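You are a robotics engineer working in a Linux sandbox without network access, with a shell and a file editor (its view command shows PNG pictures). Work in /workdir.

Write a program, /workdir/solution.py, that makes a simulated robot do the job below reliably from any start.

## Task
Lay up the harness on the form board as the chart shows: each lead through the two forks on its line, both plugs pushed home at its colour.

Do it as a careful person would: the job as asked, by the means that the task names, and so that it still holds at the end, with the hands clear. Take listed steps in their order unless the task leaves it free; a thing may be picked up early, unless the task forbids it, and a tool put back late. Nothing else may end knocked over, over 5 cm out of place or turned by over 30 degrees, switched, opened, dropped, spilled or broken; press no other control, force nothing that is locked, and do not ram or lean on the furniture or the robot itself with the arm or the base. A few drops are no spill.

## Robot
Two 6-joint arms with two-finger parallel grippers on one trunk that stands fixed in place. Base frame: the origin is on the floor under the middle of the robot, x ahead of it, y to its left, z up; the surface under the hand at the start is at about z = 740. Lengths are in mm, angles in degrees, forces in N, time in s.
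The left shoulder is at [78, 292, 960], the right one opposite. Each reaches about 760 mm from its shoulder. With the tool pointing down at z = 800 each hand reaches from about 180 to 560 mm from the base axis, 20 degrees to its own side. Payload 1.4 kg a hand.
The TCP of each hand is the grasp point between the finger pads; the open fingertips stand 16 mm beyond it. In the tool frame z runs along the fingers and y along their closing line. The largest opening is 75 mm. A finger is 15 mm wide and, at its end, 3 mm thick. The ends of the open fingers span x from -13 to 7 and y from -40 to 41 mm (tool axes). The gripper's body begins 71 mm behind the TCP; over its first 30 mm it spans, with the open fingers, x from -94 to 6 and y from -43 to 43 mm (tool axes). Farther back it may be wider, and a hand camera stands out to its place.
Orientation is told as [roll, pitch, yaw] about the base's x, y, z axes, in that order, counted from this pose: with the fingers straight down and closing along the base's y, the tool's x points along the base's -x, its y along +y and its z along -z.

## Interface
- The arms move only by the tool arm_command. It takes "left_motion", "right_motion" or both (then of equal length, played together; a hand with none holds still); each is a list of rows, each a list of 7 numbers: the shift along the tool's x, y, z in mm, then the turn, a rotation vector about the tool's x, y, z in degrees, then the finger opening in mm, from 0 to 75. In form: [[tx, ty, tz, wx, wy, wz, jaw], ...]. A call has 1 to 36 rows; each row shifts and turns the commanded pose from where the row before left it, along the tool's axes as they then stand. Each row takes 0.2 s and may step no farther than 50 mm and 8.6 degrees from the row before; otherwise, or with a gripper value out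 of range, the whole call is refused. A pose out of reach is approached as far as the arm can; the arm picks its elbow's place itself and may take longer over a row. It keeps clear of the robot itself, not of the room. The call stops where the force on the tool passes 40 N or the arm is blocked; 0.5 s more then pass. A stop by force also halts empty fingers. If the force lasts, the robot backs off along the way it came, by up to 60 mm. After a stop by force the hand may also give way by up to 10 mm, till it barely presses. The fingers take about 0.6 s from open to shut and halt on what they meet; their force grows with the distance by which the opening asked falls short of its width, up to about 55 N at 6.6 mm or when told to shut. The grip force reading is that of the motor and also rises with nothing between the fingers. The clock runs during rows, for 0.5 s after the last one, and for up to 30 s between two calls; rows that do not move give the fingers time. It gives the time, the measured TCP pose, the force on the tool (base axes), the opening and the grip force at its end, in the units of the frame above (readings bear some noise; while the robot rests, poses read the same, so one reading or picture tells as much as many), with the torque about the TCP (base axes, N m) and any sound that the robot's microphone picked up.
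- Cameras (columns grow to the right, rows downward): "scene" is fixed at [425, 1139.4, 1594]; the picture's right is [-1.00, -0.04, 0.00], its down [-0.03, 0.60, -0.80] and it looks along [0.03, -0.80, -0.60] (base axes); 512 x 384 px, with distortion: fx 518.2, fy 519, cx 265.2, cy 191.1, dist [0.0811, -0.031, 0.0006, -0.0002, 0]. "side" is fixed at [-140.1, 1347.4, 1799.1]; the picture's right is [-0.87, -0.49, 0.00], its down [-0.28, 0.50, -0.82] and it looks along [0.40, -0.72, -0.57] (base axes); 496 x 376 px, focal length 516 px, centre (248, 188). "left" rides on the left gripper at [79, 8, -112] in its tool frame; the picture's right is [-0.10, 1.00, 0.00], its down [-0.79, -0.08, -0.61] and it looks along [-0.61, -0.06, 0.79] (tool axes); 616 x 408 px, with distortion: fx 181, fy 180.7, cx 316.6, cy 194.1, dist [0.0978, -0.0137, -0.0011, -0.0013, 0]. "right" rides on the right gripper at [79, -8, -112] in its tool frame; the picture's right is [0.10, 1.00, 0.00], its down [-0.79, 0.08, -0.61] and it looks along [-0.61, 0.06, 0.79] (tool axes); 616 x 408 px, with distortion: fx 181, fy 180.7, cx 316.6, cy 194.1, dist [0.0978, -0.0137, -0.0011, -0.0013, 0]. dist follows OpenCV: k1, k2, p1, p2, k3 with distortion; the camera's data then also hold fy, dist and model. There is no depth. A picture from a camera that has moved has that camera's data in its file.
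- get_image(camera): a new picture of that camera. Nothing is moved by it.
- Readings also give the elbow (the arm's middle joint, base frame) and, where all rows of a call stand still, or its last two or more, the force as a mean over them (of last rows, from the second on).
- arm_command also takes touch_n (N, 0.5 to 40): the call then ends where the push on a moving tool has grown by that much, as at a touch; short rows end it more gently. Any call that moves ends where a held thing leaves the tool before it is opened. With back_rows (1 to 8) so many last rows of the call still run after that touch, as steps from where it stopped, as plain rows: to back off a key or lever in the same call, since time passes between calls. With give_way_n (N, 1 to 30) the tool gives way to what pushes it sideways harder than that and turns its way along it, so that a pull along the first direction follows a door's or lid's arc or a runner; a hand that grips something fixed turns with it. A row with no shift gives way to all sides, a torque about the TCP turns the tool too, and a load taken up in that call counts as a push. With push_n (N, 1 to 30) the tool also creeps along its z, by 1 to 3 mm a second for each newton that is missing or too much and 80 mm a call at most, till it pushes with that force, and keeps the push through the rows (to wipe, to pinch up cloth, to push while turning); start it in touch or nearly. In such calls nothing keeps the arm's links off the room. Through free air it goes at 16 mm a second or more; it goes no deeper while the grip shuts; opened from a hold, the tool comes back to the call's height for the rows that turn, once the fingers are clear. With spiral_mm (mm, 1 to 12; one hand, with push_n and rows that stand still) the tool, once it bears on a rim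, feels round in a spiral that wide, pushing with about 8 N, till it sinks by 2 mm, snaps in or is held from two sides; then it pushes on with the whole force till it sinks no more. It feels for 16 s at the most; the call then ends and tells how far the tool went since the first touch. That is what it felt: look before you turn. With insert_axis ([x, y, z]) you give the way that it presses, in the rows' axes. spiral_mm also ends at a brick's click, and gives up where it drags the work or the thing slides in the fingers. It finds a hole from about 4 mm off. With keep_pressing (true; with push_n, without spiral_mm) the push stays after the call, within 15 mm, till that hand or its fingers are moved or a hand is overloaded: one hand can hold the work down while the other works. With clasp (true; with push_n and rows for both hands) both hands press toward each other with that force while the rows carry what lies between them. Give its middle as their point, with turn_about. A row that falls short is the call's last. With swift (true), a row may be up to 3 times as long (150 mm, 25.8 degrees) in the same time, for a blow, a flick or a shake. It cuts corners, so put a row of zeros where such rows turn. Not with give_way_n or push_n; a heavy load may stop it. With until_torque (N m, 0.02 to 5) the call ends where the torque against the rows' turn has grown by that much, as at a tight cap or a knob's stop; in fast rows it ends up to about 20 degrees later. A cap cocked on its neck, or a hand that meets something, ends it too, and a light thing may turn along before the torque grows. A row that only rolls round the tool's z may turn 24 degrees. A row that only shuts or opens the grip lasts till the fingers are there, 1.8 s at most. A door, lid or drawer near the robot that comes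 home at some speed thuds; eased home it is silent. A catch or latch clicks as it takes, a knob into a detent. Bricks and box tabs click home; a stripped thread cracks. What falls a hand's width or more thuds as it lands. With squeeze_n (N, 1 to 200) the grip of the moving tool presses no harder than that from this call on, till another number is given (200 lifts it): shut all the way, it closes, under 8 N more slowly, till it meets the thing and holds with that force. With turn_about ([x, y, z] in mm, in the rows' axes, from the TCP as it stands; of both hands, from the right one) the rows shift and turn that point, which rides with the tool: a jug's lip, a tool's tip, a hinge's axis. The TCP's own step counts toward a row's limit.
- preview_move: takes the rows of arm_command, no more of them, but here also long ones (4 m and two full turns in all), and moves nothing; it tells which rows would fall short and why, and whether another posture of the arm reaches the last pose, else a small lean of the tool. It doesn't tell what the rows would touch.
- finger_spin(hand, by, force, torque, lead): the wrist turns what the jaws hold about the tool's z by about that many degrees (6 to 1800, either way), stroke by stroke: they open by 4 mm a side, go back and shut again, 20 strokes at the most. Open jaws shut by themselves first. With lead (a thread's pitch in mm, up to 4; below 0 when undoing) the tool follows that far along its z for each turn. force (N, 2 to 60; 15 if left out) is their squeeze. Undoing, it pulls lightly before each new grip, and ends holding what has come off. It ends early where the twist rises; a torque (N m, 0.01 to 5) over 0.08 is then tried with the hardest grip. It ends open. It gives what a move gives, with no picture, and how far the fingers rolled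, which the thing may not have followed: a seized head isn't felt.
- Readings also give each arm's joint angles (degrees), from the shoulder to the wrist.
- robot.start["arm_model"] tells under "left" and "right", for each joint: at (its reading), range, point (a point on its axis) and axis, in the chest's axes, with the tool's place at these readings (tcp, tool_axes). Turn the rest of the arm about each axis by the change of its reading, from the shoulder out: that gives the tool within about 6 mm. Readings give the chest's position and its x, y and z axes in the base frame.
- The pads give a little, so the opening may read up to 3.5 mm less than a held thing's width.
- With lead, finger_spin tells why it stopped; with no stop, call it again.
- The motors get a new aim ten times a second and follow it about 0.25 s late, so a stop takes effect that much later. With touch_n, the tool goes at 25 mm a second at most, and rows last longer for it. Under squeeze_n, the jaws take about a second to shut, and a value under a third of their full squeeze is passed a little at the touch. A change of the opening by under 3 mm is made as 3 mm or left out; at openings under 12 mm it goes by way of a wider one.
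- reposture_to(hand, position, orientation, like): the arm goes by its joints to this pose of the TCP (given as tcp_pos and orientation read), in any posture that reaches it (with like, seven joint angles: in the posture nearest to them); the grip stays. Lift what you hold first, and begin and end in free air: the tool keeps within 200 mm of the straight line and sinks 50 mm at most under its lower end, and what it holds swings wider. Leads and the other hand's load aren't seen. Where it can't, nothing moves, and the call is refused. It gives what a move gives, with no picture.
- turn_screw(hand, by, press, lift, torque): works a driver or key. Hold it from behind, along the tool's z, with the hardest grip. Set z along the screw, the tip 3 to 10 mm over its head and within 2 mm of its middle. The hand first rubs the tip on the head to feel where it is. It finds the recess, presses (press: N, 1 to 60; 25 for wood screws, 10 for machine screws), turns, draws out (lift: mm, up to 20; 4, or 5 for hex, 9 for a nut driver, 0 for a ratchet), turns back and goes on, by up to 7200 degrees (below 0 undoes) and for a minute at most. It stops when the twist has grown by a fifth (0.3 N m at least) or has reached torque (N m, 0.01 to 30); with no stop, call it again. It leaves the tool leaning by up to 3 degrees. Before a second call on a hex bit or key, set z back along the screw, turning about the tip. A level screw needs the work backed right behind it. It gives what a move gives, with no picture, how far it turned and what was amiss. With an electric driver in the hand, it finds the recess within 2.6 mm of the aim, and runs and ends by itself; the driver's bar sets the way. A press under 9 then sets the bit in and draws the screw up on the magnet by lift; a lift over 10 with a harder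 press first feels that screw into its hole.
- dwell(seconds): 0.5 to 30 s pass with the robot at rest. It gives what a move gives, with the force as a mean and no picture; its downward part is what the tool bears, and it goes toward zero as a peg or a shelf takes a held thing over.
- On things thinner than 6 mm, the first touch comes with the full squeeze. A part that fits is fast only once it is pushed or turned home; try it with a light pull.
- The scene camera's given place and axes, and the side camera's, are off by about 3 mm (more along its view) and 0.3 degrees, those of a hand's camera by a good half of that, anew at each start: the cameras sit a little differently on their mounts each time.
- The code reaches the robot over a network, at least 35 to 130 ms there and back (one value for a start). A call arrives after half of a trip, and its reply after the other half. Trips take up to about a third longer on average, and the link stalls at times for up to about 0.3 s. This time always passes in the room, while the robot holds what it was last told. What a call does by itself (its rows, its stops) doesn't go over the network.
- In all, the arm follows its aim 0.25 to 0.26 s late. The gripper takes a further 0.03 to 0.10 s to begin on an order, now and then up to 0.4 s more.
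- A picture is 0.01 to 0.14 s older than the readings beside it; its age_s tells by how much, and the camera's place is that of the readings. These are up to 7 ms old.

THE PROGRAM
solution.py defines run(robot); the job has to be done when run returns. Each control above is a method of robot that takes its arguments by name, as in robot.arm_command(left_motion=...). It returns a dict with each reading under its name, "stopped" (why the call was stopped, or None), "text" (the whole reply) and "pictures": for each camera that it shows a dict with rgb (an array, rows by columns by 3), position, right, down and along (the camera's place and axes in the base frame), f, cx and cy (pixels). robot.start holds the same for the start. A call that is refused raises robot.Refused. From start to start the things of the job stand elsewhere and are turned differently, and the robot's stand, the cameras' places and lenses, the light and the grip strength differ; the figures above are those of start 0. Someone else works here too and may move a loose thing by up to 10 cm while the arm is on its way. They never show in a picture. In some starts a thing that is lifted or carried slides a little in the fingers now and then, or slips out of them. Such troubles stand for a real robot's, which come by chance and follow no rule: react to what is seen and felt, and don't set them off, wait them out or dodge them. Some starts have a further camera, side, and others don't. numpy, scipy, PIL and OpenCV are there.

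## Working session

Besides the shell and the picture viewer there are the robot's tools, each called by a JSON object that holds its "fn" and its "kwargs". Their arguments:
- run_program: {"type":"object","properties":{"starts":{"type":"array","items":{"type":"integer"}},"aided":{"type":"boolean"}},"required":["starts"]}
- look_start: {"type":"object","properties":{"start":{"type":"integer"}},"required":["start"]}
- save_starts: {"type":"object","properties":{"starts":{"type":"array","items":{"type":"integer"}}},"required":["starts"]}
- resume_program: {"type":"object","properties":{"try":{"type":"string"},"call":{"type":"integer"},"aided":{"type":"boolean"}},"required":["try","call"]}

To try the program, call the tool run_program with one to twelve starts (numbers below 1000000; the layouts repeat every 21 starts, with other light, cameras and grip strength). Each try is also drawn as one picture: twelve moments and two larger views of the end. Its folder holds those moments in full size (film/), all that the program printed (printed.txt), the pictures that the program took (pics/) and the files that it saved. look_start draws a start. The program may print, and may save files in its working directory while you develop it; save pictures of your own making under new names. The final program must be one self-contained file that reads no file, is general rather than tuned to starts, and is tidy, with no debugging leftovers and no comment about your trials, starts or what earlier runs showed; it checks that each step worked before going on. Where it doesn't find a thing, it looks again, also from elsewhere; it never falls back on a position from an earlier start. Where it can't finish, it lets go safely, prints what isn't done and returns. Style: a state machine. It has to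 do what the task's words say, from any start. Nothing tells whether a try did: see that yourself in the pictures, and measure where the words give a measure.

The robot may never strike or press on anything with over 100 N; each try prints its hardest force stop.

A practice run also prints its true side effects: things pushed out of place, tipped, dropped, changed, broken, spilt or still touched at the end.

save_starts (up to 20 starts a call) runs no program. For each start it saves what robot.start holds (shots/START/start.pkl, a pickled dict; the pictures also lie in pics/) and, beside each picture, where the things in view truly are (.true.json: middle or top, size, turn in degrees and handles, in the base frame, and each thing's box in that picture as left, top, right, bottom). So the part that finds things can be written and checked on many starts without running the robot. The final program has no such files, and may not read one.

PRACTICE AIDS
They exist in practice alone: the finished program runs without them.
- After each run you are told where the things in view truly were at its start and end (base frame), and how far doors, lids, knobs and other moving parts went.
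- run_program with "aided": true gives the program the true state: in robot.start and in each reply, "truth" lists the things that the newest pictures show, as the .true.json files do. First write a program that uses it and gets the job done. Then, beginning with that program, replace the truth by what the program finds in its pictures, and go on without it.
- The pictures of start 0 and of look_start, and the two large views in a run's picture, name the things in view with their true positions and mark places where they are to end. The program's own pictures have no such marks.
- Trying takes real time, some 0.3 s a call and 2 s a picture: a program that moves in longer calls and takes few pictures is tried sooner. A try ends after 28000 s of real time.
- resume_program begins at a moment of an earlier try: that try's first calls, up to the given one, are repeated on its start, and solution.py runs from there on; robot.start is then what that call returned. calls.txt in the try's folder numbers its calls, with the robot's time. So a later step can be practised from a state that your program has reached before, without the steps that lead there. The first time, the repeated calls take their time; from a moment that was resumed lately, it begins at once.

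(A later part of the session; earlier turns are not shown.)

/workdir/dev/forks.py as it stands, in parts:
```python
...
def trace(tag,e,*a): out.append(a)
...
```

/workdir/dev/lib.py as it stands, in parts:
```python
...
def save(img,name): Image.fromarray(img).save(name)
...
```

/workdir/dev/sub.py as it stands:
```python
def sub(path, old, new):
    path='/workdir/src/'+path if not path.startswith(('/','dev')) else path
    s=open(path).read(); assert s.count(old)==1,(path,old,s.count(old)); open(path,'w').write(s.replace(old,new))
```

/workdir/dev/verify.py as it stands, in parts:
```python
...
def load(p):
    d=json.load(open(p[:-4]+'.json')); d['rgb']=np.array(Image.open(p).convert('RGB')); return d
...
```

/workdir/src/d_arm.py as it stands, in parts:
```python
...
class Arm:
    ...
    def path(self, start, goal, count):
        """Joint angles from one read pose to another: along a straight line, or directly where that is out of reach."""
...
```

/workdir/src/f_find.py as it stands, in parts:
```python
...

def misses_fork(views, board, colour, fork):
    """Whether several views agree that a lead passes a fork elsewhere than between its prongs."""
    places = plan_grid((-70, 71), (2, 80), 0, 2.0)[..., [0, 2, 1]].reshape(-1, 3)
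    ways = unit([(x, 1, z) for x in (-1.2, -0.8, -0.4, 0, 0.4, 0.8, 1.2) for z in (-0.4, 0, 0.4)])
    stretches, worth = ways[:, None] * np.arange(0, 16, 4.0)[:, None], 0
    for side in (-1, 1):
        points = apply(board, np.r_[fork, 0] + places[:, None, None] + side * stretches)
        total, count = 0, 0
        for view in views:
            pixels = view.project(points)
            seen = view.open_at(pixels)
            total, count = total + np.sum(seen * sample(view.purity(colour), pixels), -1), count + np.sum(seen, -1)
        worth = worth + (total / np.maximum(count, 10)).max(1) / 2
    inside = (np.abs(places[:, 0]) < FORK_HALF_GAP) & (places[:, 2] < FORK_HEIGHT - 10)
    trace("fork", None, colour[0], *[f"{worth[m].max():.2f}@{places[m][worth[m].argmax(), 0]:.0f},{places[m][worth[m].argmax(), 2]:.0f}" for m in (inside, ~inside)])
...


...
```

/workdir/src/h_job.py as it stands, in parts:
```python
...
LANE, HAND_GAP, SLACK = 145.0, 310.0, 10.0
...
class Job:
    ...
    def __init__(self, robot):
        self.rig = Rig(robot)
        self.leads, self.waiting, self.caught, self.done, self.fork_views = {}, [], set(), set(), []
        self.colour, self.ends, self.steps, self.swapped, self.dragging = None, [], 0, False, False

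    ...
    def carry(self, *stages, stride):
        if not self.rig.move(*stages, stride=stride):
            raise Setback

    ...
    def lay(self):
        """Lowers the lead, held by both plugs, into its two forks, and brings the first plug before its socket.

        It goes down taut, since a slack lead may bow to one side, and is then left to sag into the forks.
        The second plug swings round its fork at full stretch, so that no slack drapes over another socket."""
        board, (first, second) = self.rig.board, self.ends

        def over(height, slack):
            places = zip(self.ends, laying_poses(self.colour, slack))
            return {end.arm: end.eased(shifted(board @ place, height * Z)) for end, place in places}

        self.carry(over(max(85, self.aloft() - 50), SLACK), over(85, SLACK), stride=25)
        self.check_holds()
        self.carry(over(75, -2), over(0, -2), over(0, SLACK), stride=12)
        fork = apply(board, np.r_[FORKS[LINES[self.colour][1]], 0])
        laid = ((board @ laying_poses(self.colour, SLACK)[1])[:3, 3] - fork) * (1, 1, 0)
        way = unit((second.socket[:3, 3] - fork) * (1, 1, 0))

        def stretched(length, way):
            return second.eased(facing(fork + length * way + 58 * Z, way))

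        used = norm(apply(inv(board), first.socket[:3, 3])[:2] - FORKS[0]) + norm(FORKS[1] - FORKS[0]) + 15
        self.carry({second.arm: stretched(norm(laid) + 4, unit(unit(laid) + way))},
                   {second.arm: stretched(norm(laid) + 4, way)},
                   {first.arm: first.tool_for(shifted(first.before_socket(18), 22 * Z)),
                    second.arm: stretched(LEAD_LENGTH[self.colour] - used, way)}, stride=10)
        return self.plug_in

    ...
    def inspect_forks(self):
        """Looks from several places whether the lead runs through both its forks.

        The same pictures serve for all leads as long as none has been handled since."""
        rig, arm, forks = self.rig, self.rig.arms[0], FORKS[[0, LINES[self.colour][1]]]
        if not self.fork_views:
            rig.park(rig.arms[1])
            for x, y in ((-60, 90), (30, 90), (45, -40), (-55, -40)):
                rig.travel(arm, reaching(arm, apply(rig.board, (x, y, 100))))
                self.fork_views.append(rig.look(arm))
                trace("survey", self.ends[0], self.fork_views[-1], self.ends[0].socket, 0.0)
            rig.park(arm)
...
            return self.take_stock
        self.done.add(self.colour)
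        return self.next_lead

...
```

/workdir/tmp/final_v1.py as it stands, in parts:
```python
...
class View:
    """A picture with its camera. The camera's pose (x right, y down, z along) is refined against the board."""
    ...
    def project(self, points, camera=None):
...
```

View /workdir/tmp/m.png

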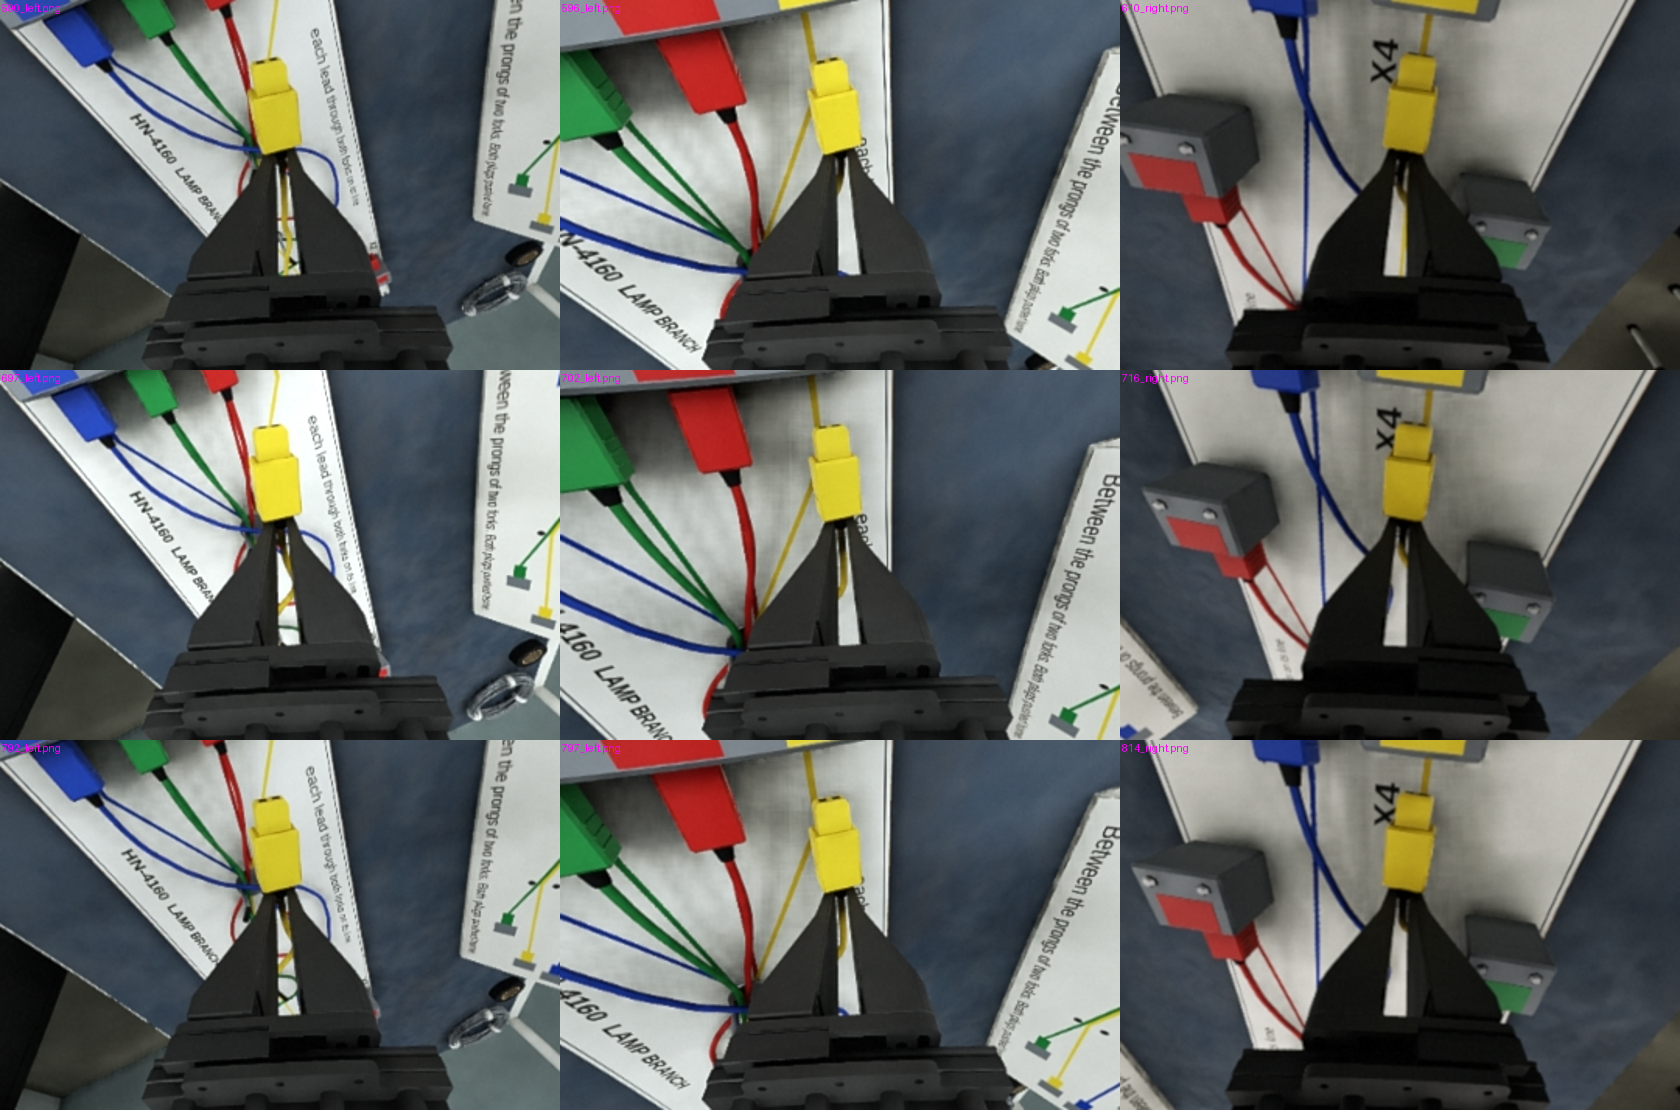

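```bash
cd /workdir; cat dev/e32.py dev/e33.py | cut -c1-220; for r in 042_start11 042_start14 043_start11 043_start14 045_start11 045_start14; do echo "== $r"; cut -c1-200 runs/$r/printed.txt | head -24; done
```

```text
def run(robot):
    robot=Spy(robot)
    try:
        job,rig,chart,near,far,f,n,corner=prepare(robot)
        board=rig.board; corner[2]=740; c=80 if job.colour=='blue' else 28
        if not (grab(job,far) and grab(job,near)): note('no pick'); return
        note('MARK',robot.n,'w',near.arm.width,far.arm.width)
        boot=apply(near.plug,BOOT); ell=norm((boot-corner)[:2]); entry=corner-c*f
        L=norm((apply(far.plug,BOOT)-entry)[:2]); note('ell',ell,'L',L)
        d=unit(n-0.2*f)
        def farat(s,way=d): return reaching(far.arm,entry+np.sqrt(s*s-140**2)*way+140*Z)
        ok=rig.move({far.arm:shifted(far.arm.tool,40*Z)},{far.arm:farat(L-40,unit(-f+0.3*n))},{far.arm:farat(L-40,unit(n-f))},{far.arm:farat(L-40)},stride=20)
        status(robot,job,f'far {ok}',far.arm)
        b=min(c,ell-35)
        for out in range(0,80,5):
            tip=corner-b*f+out*n+22*Z; tool=skim(near.arm,board,tip,1)
            if apply(tool,FINGERTIP*Z)[2]<775: break
        note('tip',out,apply(tool,FINGERTIP*Z),tool[:3,2])
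        ok=rig.move({near.arm:shifted(near.arm.tool,12*Z)},{near.arm:skim(near.arm,board,corner+55*f+40*n+30*Z)},{near.arm:skim(near.arm,board,corner+(out+35)*n+30*Z)},{near.arm:tool},stride=8)
        status(robot,job,f'near {ok} {apply(near.arm.tool,FINGERTIP*Z)}',near.arm); robot.get_image(camera='scene')
        s=L-40
        for step in (30,20,20,20,20,20,20,20,30,30):
            s+=step
            ok=rig.move({far.arm:farat(s)},stride=5,touching=True)
            ch=status(robot,job,f'{s-L:.0f} {ok} w{near.arm.width} {far.arm.width} lag {(near.arm.command-near.arm.read)[:3,3]} {(far.arm.command-far.arm.read)[:3,3]}',near.arm)
            robot.get_image(camera='scene')
            if not ok or far.arm.width<2 or ch and (ch['tilt']>10 or abs(ch['yaw']-chart['yaw'])>35): break
    finally: robot.dump()


def run(robot):
    robot=Spy(robot)
    try:
        job,rig,chart,near,far,f,n,corner=prepare(robot)
        board=rig.board; arm=near.arm
        if not grab(job,near): note('no pick'); return
        note('MARK',robot.n,'w',arm.width)
        def measure(tag):
            rig.look(arm); c=things(robot,'chart'); p=robot.plug(job.colour,arm.tool[:3,3])
            if not c or not p: note(tag,'unseen',c,p); return None
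            k,ff,nn=chart_frame(c[0],near); d=np.array(p['centre'])-k
            note(robot.n,tag,c[0]['centre'],c[0]['yaw'],c[0]['tilt'],'plug',p['centre'],'rel',round(d@ff,1),round(d@nn,1),'w',arm.width)
            return k,ff,nn
        measure('start')
        d=unit(f+0.15*n)
        rig.move({arm:shifted(arm.tool,6*Z)},{arm:shifted(arm.tool,6*Z+25*d)},stride=4,touching=True)
        measure('taut')
        for k in range(3):
            rig.move({arm:shifted(arm.tool,-55*d)},stride=8,touching=True)
            measure('slack')
            goal=arm.command_for(arm.chain.solve(shifted(arm.command,95*d))[0]); step=inv(arm.command)@goal
            rows=[[*step[:3,3].tolist(),*turn_of(step[:3,:3]).tolist(),0.0]]+[[0,0,0,0,0,0,0.0]]*2
            r=robot.arm_command(**{arm.side+'_motion':rows},swift=True); arm.take(r); arm.command=goal
            note(r['stopped'])
            measure('jerked')
            if r['stopped']: break
            rig.move({arm:shifted(arm.tool,14*d)},stride=4,touching=True)
            measure('taut')
        robot.get_image(camera='scene')
    finally: robot.dump()
== 042_start11
corner [740.9 132.6 743. ] f [-0.2  1.  -0. ] w 5.6
25 held [([854.0, -58.0, 830.0], -78.0, 0)] [[785.0, 245.0, 748.0], [729.0, -361.0, 747.0]]
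ell 102.93480708746094 need 106.71969633440892
28 round False [([828.0, 38.0, 830.0], -78.0, 0)] [[659.0, 291.0, 810.0], [727.0, -253.0, 747.0]]
31 drag 142 True room 25 [([786.0, 30.0, 830.0], -67.0, 0)] [[551.0, 227.0, 783.0], [730.0, -265.0, 747.0]]
33 drag 62 True room 17 [([673.0, -22.0, 849.0], -65.0, 62)] [[506.0, 199.0, 783.0], [734.0, -279.0, 747.0]]
corner [519.9 138.3 740. ] [-0.4  0.9 -0. ]
35 back True [([681.0, -3.0, 805.0], -31.0, 111)] [[494.0, 242.0, 764.0], [720.0, -222.0, 747.0]]
corner [464.4  44.3 740. ] [-0.9  0.5 -0. ]
MARK 36
block [464.1  74.8 766. ] (array([ 0.1,  0.1, -1. ]), np.float64(6.284013738806744))
39 before block [([681.0, -3.0, 805.0], -31.0, 111)] [[494.0, 243.0, 764.0], [720.0, -222.0, 747.0]]
43 block False [448.4   3.  839.5] [([681.0, -3.0, 805.0], -31.0, 111)] [[494.0, 243.0, 764.0], [720.0, -222.0, 747.0]]
47 117 False F[-0.4 -1.3  2.5] [-2.3 -0.4 -0.2] w5.3 lag [0. 0. 0.] [([681.0, -3.0, 805.0], -31.0, 111)] [[494.0, 244.0, 764.0], [720.0, -222.0, 747.0]]
real 178
== 042_start14
corner [ 768.9 -110.3  743. ] f [-0.3 -1.   0. ] w 6.5
37 held [([895.0, 72.0, 830.0], -106.0, 0)] [[788.0, 338.0, 747.0], [780.0, -251.0, 748.0]]
ell 122.0894403826482 need 118.64802131198235
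40 round False [([880.0, 50.0, 830.0], -107.0, 0)] [[787.0, 319.0, 747.0], [661.0, -226.0, 765.0]]
43 drag 113 True room -2 [([842.0, 48.0, 830.0], -117.0, 0)] [[788.0, 319.0, 747.0], [643.0, -162.0, 775.0]]
46 drag 44 False room -3 [([813.0, 40.0, 830.0], -122.0, 0)] [[788.0, 320.0, 747.0], [592.0, -160.0, 764.0]]
corner [ 641.5 -100.5  740. ] [-0.5 -0.8  0. ]
50 back False [([813.0, 38.0, 830.0], -122.0, 0)] [[792.0, 322.0, 750.0], [600.0, -139.0, 765.0]]
corner [ 641.5 -102.5  740. ] [-0.5 -0.8  0. ]
MARK 51
block [ 655.1 -129.8  766. ] (array([ 0.7, -0.5, -0.6]), np.float64(0.542914056847235))
54 before block [([813.0, 38.0, 830.0], -122.0, 0)] [[805.0, 320.0, 750.0], [600.0, -140.0, 765.0]]
59 block False [554.7 116.2 869. ] [([813.0, 38.0, 830.0], -122.0, 0)] [[805.0, 320.0, 750.0], [600.0, -140.0, 765.0]]
63 134 True F[ 3.9 10.6  5.8] [-0.2  0.5 -0.1] w1.7 lag [-18.7 -64.8 -42.3] [([813.0, 37.0, 830.0], -121.0, 0)] [[805.0, 319.0, 750.0], [607.0, -155.0, 772.0]]
real 215
== 043_start11
MARK 35 w 5.6 7.0
ell 102.27758688026259 L 401.8106295225606
37 far True [([854.0, -58.0, 830.0], -78.0, 0)] [[784.0, 246.0, 748.0], [466.0, -103.0, 864.0]]
tip 0 [754.9  66.8 762. ] [ 0.8 -0.3 -0.5]
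39 near True [751.7  74.4 754.3] [([874.0, -96.0, 830.0], -79.0, 0)] [[752.0, 106.0, 755.0], [466.0, -102.0, 864.0]]
42 -10 True w5.6 7.0 lag [ 1.4 -7.2 -0.1] [-10.8  -2.1   3.1] [([871.0, -98.0, 830.0], -79.0, 0)] [[752.0, 105.0, 756.0], [446.0, -106.0, 867.0]]
45 10 True w5.6 7.0 lag [ 2.  -5.2 -0.5] [-14.   -4.    2.3] [([841.0, -115.0, 830.0], -87.0, 0)] [[751.0, 103.0, 756.0], [430.0, -113.0, 867.0]]
48 30 True w5.6 7.0 lag [ 2.2 -3.  -0.6] [-15.   -4.7   1.1] [([802.0, -132.0, 830.0], -98.0, 0)] [[751.0, 100.0, 756.0], [412.0, -120.0, 868.0]]
51 50 True w5.6 7.0 lag [ 2.8 -0.8 -0.7] [-20.   -9.8  -0.2] [([765.0, -146.0, 830.0], -107.0, 0)] [[750.0, 95.0, 756.0], [397.0, -125.0, 869.0]]
54 70 True w5.6 7.0 lag [ 4.3  5.4 -0.2] [-25.4 -13.3  -1.5] [([759.0, -159.0, 830.0], -106.0, 1)] [[748.0, 88.0, 755.0], [383.0, -129.0, 871.0]]
57 90 True w5.6 7.0 lag [ 6.6 11.9  0. ] [-32.2 -17.3  -3.8] [([752.0, -178.0, 830.0], -106.0, 1)] [[746.0, 80.0, 755.0], [372.0, -135.0, 873.0]]
60 110 True w5.6 7.0 lag [4.9 7.3 0.1] [-10.8  -5.9   0.6] [([727.0, -189.0, 830.0], -96.0, 0)] [[748.0, 85.0, 755.0], [329.0, -155.0, 868.0]]
63 130 True w5.6 7.0 lag [4.7 7.3 0. ] [-23.2 -14.4  -5.1] [([727.0, -189.0, 830.0], -96.0, 0)] [[748.0, 85.0, 755.0], [324.0, -154.0, 874.0]]
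66 160 True w5.6 7.0 lag [ 3.4  7.6 -2.2] [-21.8 -14.7  -5.1] [([729.0, -203.0, 832.0], -90.0, 2)] [[749.0, 85.0, 757.0], [294.0, -166.0, 873.0]]
69 190 True w5.6 7.0 lag [ 3.3 12.5 -3.9] [-31.8 -22.9  -8.9] [([732.0, -209.0, 834.0], -89.0, 4)] [[750.0, 80.0, 759.0], [278.0, -170.0, 877.0]]
real 231
== 043_start14
no pick
real 58
== 045_start11
MARK 34 w 7.0
35 start [854.0, -58.0, 830.0] -78.0 0 plug [800.0, 244.0, 748.0] rel 96.6 -81.0 w 7.0
37 taut [855.0, -49.0, 830.0] -79.0 0 plug [790.0, 257.0, 748.0] rel 102.8 -65.6 w 7.0
40 slack [855.0, -49.0, 830.0] -79.0 0 plug [800.0, 243.0, 750.0] rel 87.1 -72.7 w 7.0
None
42 jerked [856.0, 9.0, 830.0] -83.0 0 plug [772.0, 323.0, 749.0] rel 111.9 -25.9 w 7.0
44 taut [856.0, 9.0, 830.0] -83.0 0 plug [771.0, 323.0, 748.0] rel 112.0 -24.9 w 7.0
46 slack [856.0, 9.0, 830.0] -83.0 0 plug [790.0, 280.0, 749.0] rel 67.0 -38.5 w 7.0
stopped in row 3 (left hand): the force on the tool passed its limit at 40 N (the readings are from after the stop); the commanded pose is now the measured one
48 jerked [851.0, 32.0, 830.0] -85.0 0 plug [768.0, 345.0, 752.0] rel 109.0 -15.6 w 7.0
real 100
== 045_start14
MARK 34 w 6.1
35 start [895.0, 72.0, 830.0] -106.0 0 plug [786.0, -252.0, 748.0] rel 131.5 -55.5 w 6.1
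37 taut [895.0, 65.0, 830.0] -105.0 0 plug [777.0, -261.0, 748.0] rel 135.4 -41.4 w 6.1
40 slack [895.0, 66.0, 830.0] -105.0 0 plug [789.0, -254.0, 772.0] rel 126.5 -51.4 w 6.1
None
43 jerked [893.0, 12.0, 830.0] -100.0 0 plug [788.0, -319.0, 778.0] rel 134.2 -25.1 w 6.1
47 taut [893.0, 8.0, 830.0] -100.0 0 plug [764.0, -326.0, 748.0] rel 141.3 -2.0 w 6.1
49 slack [893.0, 10.0, 830.0] -100.0 0 plug [787.0, -286.0, 749.0] rel 99.9 -18.0 w 6.1
None
51 jerked [882.0, -24.0, 830.0] -100.0 0 plug [758.0, -355.0, 748.0] rel 137.5 -6.4 w 6.1
53 taut [882.0, -24.0, 830.0] -100.0 0 plug [759.0, -355.0, 748.0] rel 137.3 -7.3 w 5.9
55 slack [882.0, -24.0, 830.0] -100.0 0 plug [782.0, -315.0, 749.0] rel 93.9 -23.1 w 5.9
None
57 jerked [871.0, -57.0, 830.0] -99.0 0 plug [751.0, -385.0, 748.0] rel 132.7 -3.8 w 5.9
59 taut [871.0, -57.0, 830.0] -99.0 0 plug [752.0, -388.0, 748.0] rel 135.5 -5.2 w 5.9
real 128
```

```bash
cd /workdir; python3 - <<'EOF'
import glob,re,numpy as np
first=[];second=[]
for f in sorted(glob.glob('/workdir/runs/0[34]*/trace.txt')):
    laid=None
    for l in open(f):
        w=l.split()
        if len(w)>3 and w[1]=='STATE' and w[2]=='lay': laid=w[3][0]
        if len(w)==5 and w[1]=='fork' and '@' in w[3]:
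            (first if w[2]==laid else second).append((float(w[3][:4]),float(w[4][:4]),w[2],f.split('/')[-2],w[0]))
print(len(first),len(second))
print('uppermost, lowest inside:',sorted(first)[:14])
print('uppermost, largest out-in:',[(a,b,c) for a,b,c,_,_ in sorted(first,key=lambda r:r[0]-r[1])[:12]])
print('covered, largest outside:',[(a,b,c) for a,b,c,_,_ in sorted(second,key=lambda r:max(.62,r[0]+.15)-r[1])[:5]])
EOF
```

```text
416 24
uppermost, lowest inside: [(0.09, 0.8, 'y', '030_start11', '406'), (0.19, 0.8, 'y', '046_start60', '1053'), (0.22, 0.54, 'y', '046_start60', '959'), (0.22, 0.8, 'y', '046_start60', '1053'), (0.4, 0.7, 'y', '030_start11', '504'), (0.65, 0.42, 'g', '036_start6', '182'), (0.65, 0.42, 'g', '044_start31', '185'), (0.65, 0.47, 'g', '044_start29', '185'), (0.65, 0.47, 'g', '046_start37', '197'), (0.65, 0.49, 'g', '046_start34', '187'), (0.65, 0.49, 'g', '046_start35', '188'), (0.66, 0.46, 'g', '036_start17', '227'), (0.66, 0.48, 'g', '044_start33', '204'), (0.66, 0.5, 'g', '046_start28', '212')]
uppermost, largest out-in: [(0.09, 0.8, 'y'), (0.19, 0.8, 'y'), (0.22, 0.8, 'y'), (0.66, 1.0, 'b'), (0.67, 1.0, 'b'), (0.22, 0.54, 'y'), (0.4, 0.7, 'y'), (1.0, 1.0, 'y'), (1.0, 1.0, 'y'), (1.0, 1.0, 'b'), (1.0, 1.0, 'b'), (1.0, 1.0, 'y')]
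covered, largest outside: [(0.52, 0.53, 'y'), (0.49, 0.45, 'r'), (1.0, 0.94, 'y'), (0.29, 0.4, 'g'), (0.39, 0.4, 'b')]
```

```bash
cd /workdir; python3 - <<'EOF'
exec(open('/workdir/dev/sub.py').read())
sub('f_find.py','''def misses_fork(views, board, colour, fork):
    """Whether several views agree that a lead passes a fork elsewhere than between its prongs."""
''','''def misses_fork(views, board, colour, fork, uppermost):
    """Whether several views tell that a lead doesn't pass between a fork's prongs.

    The uppermost lead has to show there. Another may be covered, so it has to show plainly elsewhere."""
''')
sub('f_find.py','''    return worth[~inside].max() > max(0.62, worth[inside].max() + 0.05)
''','''    between, elsewhere = worth[inside].max(), worth[~inside].max()
    return between < max(0.45, elsewhere - 0.15) if uppermost else elsewhere > max(0.8, between + 0.15)
''')
sub('h_job.py','''        self.leads, self.waiting, self.caught, self.done, self.fork_views = {}, [], set(), set(), []
''','''        self.leads, self.waiting, self.caught, self.done = {}, [], set(), set()
        self.uppermost, self.fork_views = None, []
''')
sub('h_job.py','''        self.carry(over(75, -2), over(0, -2), over(0, SLACK), stride=12)
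''','''        self.uppermost = self.colour
        self.carry(over(75, -2), over(0, -2), over(0, SLACK), stride=12)
''')
sub('h_job.py','''        if any(misses_fork(self.fork_views, rig.board, self.colour, fork) for fork in forks):
''','''        uppermost = self.colour == self.uppermost
        if any(misses_fork(self.fork_views, rig.board, self.colour, fork, uppermost) for fork in forks):
''')
import glob,os
fs=[os.path.basename(f)[:-4] for f in sorted(glob.glob('/workdir/runs/051_start85/pics/*.png'),key=lambda f:int(os.path.basename(f).split('_')[0])) if not os.path.basename(f).startswith('000')]
k=0
for l in open('/workdir/runs/051_start85/calls.txt'):
    w=l.split(); p=''
    if w[3]=='get_image': p=fs[k]; k+=1; n=int(p.split('_')[0])
    if k and 586<=n<=597: print(l.strip(),p)
print(k,len(fs))
EOF
cat > solution.py <<'EOF'
def run(robot):
    for camera in ("scene", "side"):
        robot.get_image(camera=camera)
EOF
```

```text
537 776.3 s get_image 587_left
538 776.6 s get_image 588_right
539 779.6 s arm_command 
540 779.7 s get_image 590_left
541 780.0 s get_image 591_right
542 783.3 s arm_command 
543 787.7 s arm_command 
544 789.5 s arm_command 
545 789.6 s get_image 596_left
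546 791.0 s arm_command 
314 314
```

{"fn": "resume_program", "kwargs": {"try": "051_start85", "call": 542, "aided": true}}

```text
start 85: the program ran to its end; ended at 783 s after 2 calls; force stops 1, the hardest at 40 N; side effects: fm yellow a is still touched; fm yellow b is still touched; picture: runs/052_start85/film.png
truly, at the start (base frame, mm): red lead middle [360.0, 209.0, 743.0]; red plug middle [366.0, 454.0, 747.0], turned -1.0 degrees; red plug middle [354.0, -36.0, 747.0], turned 179.0 degrees; blue lead middle [660.0, -74.0, 743.0]; blue plug middle [661.0, 233.0, 747.0], turned 0.0 degrees; blue plug middle [658.0, -381.0, 747.0], turned 180.0 degrees; yellow lead middle [749.0, 187.0, 743.0]; yellow plug middle [784.0, 482.0, 747.0], turned -7.0 degrees; yellow plug middle [713.0, -108.0, 747.0], turned 173.0 degrees; green lead middle [393.0, -187.0, 743.0]; green plug middle [384.0, 48.0, 747.0], turned 2.0 degrees; green plug middle [402.0, -423.0, 747.0], turned -178.0 degrees
truly, at the end (base frame, mm): red lead middle [543.0, 95.0, 759.0]; red plug middle [552.0, 308.0, 772.0], turned 0.0 degrees; red plug middle [607.0, -107.0, 772.0], turned -177.0 degrees; blue lead middle [538.0, 53.0, 763.0]; blue plug middle [464.0, 308.0, 772.0], turned 0.0 degrees; blue plug middle [557.0, -217.0, 773.0], turned -178.0 degrees; yellow lead middle [478.0, -21.0, 781.0]; yellow plug middle [549.0, 262.0, 795.0], turned -13.0 degrees; yellow plug middle [416.0, -306.0, 802.0], turned 167.0 degrees; green lead middle [504.0, 90.0, 763.0]; green plug middle [508.0, 308.0, 772.0], turned 0.0 degrees; green plug middle [452.0, -88.0, 772.0], turned 179.0 degrees; lay-up chart middle [868.0, 47.0, 830.0], turned -86.0 degrees
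```

```bash
cd /workdir; cp tmp/final_v1.py solution.py; ls -d runs/052*; ls runs/052*/pics | tail
```

```text
runs/052_start85
596_scene.json
596_scene.png
597_side.json
597_side.png
```

```bash
cd /workdir; cmp solution.py tmp/final_v1.py && echo "solution.py = tested version"; cat > dev/fixed_zoom.py <<'EOF'
import sys,glob,json
exec(open('/workdir/tmp/final_v1.py').read())
from PIL import Image, ImageDraw
ims=[]
for run in sys.argv[1:]:
    for p in sorted(glob.glob(f'/workdir/runs/{run}/pics/*.png')):
        d=json.load(open(p[:-4]+'.json')); d['rgb']=np.array(Image.open(p).convert('RGB')); v=View(d)
        c=v.project(np.array([505,40,770.])); b=(int(c[0]-65),int(c[1]-70),int(c[0]+65),int(c[1]+70))
        im=Image.open(p).convert('RGB').crop(b).resize((650,700),Image.LANCZOS); ImageDraw.Draw(im).text((2,2),run+' '+p.split('/')[-1],fill=(255,0,255)); ims.append(im)
M=Image.new('RGB',(650*len(ims),700))
for i,im in enumerate(ims): M.paste(im,(650*i,0))
M.save('/workdir/tmp/m.png')
EOF
python3 dev/fixed_zoom.py 052_start85
```

```text
solution.py = tested version
```

View /workdir/tmp/m.png

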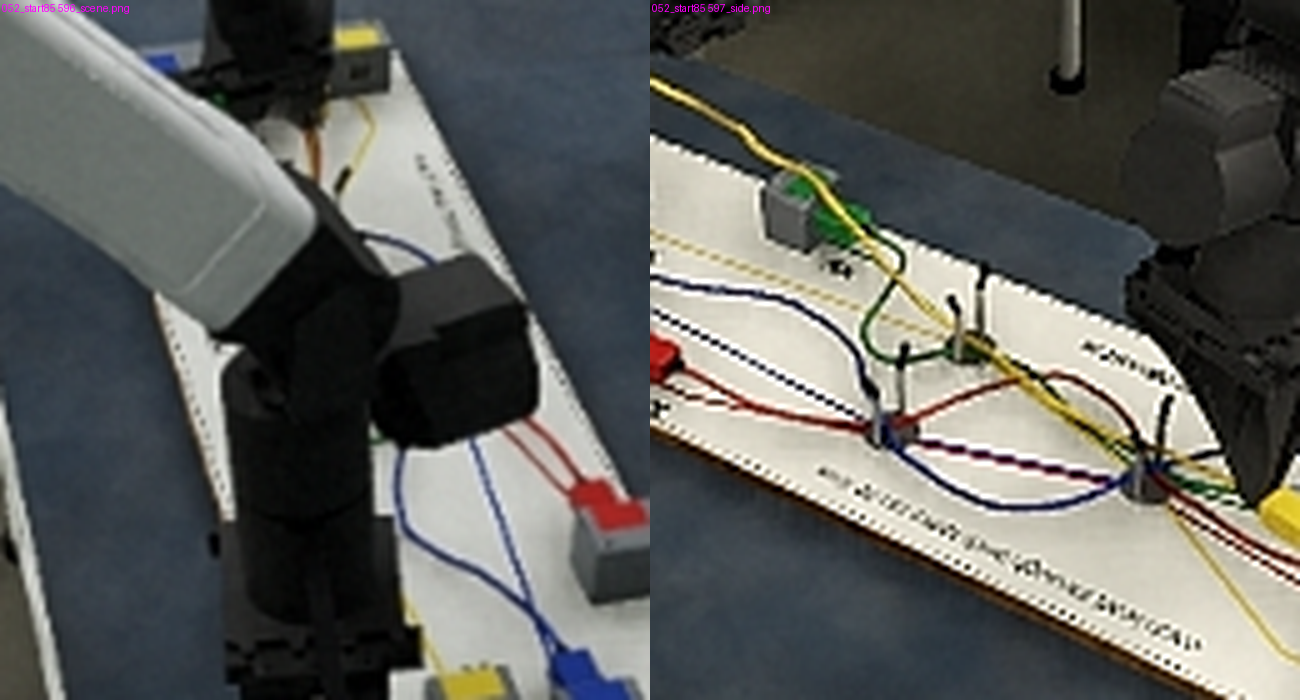

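```bash
cd /workdir; cmp solution.py tmp/final_v1.py && echo same; wc solution.py; ls src dev | head -100
```

```text
same
 1707 11269 88085 solution.py
dev:
an1.py
an2.py
avg.py
ba.py
ba2.py
bench.py
bias.py
bias2.py
bias3.py
bias4.py
bias5.py
bias6.py
bias7.py
bow.py
calls.py
catch.py
caught.py
chartov.py
chartov2.py
chartx.py
cmd.py
cmdq.py
common.py
cross.py
cross2.py
cross3.py
cross4.py
dbg_sight.py
e10.py
e11.py
e12.py
e13.py
e14.py
e2.py
e20.py
e21.py
e22.py
e23.py
e24.py
e25.py
e26.py
e27.py
e28.py
e29.py
e3.py
e30.py
e31.py
e32.py
e33.py
e4.py
e5.py
e6.py
e7.py
e8.py
e9.py
exp.py
final.py
fixed_zoom.py
fk.py
flip.py
forks.py
grips.py
head.py
head2.py
holdstat.py
ims.py
ins.py
ins2.py
jl.py
jq.py
kin.py
kin0.py
lay.py
lib.py
main.py
mk.sh
mont.py
mosaic.py
moved.py
outl.py
ov.py
parkchk.py
pitch.py
pk.py
pk2.py
pk3.py
pk4.py
pk5.py
plugdim.py
pov.py
pre.py
press.py
prof.py
qerr.py
rake_old.txt
ray.py
reach.py
reach2.py
refit.py
```

```bash
cd /workdir; cat dev/final.py; wc src/*
```

```text
import glob,re,sys,ast
parts=[]
for f in sorted(glob.glob('/workdir/src/[a-z]*.py')):
    out=[]
    for l in open(f).read().rstrip('\n').split('\n'):
        if l.strip().startswith('trace(') or l.endswith('# trace'): continue
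        out.append(l.replace('Refused as e:','Refused:'))
    parts.append('\n'.join(out).strip('\n'))
s='\n\n\n'.join(parts)+'\n'
assert 'trace' not in s
ast.parse(s)
open(sys.argv[1] if len(sys.argv)>1 else '/workdir/solution.py','w').write(s)
print(len(s.split('\n')),'lines; longest',max(map(len,s.split('\n'))))
  144   755  5610 src/a_geom.py
   70   588  4063 src/b_board.py
  272  2158 16546 src/c_view.py
  310  1822 15453 src/d_arm.py
  110   805  5566 src/e_plan.py
  204  1529 11216 src/f_find.py
  269  1816 14232 src/g_end.py
  360  2017 17629 src/h_job.py
 1739 11490 90315 total
```

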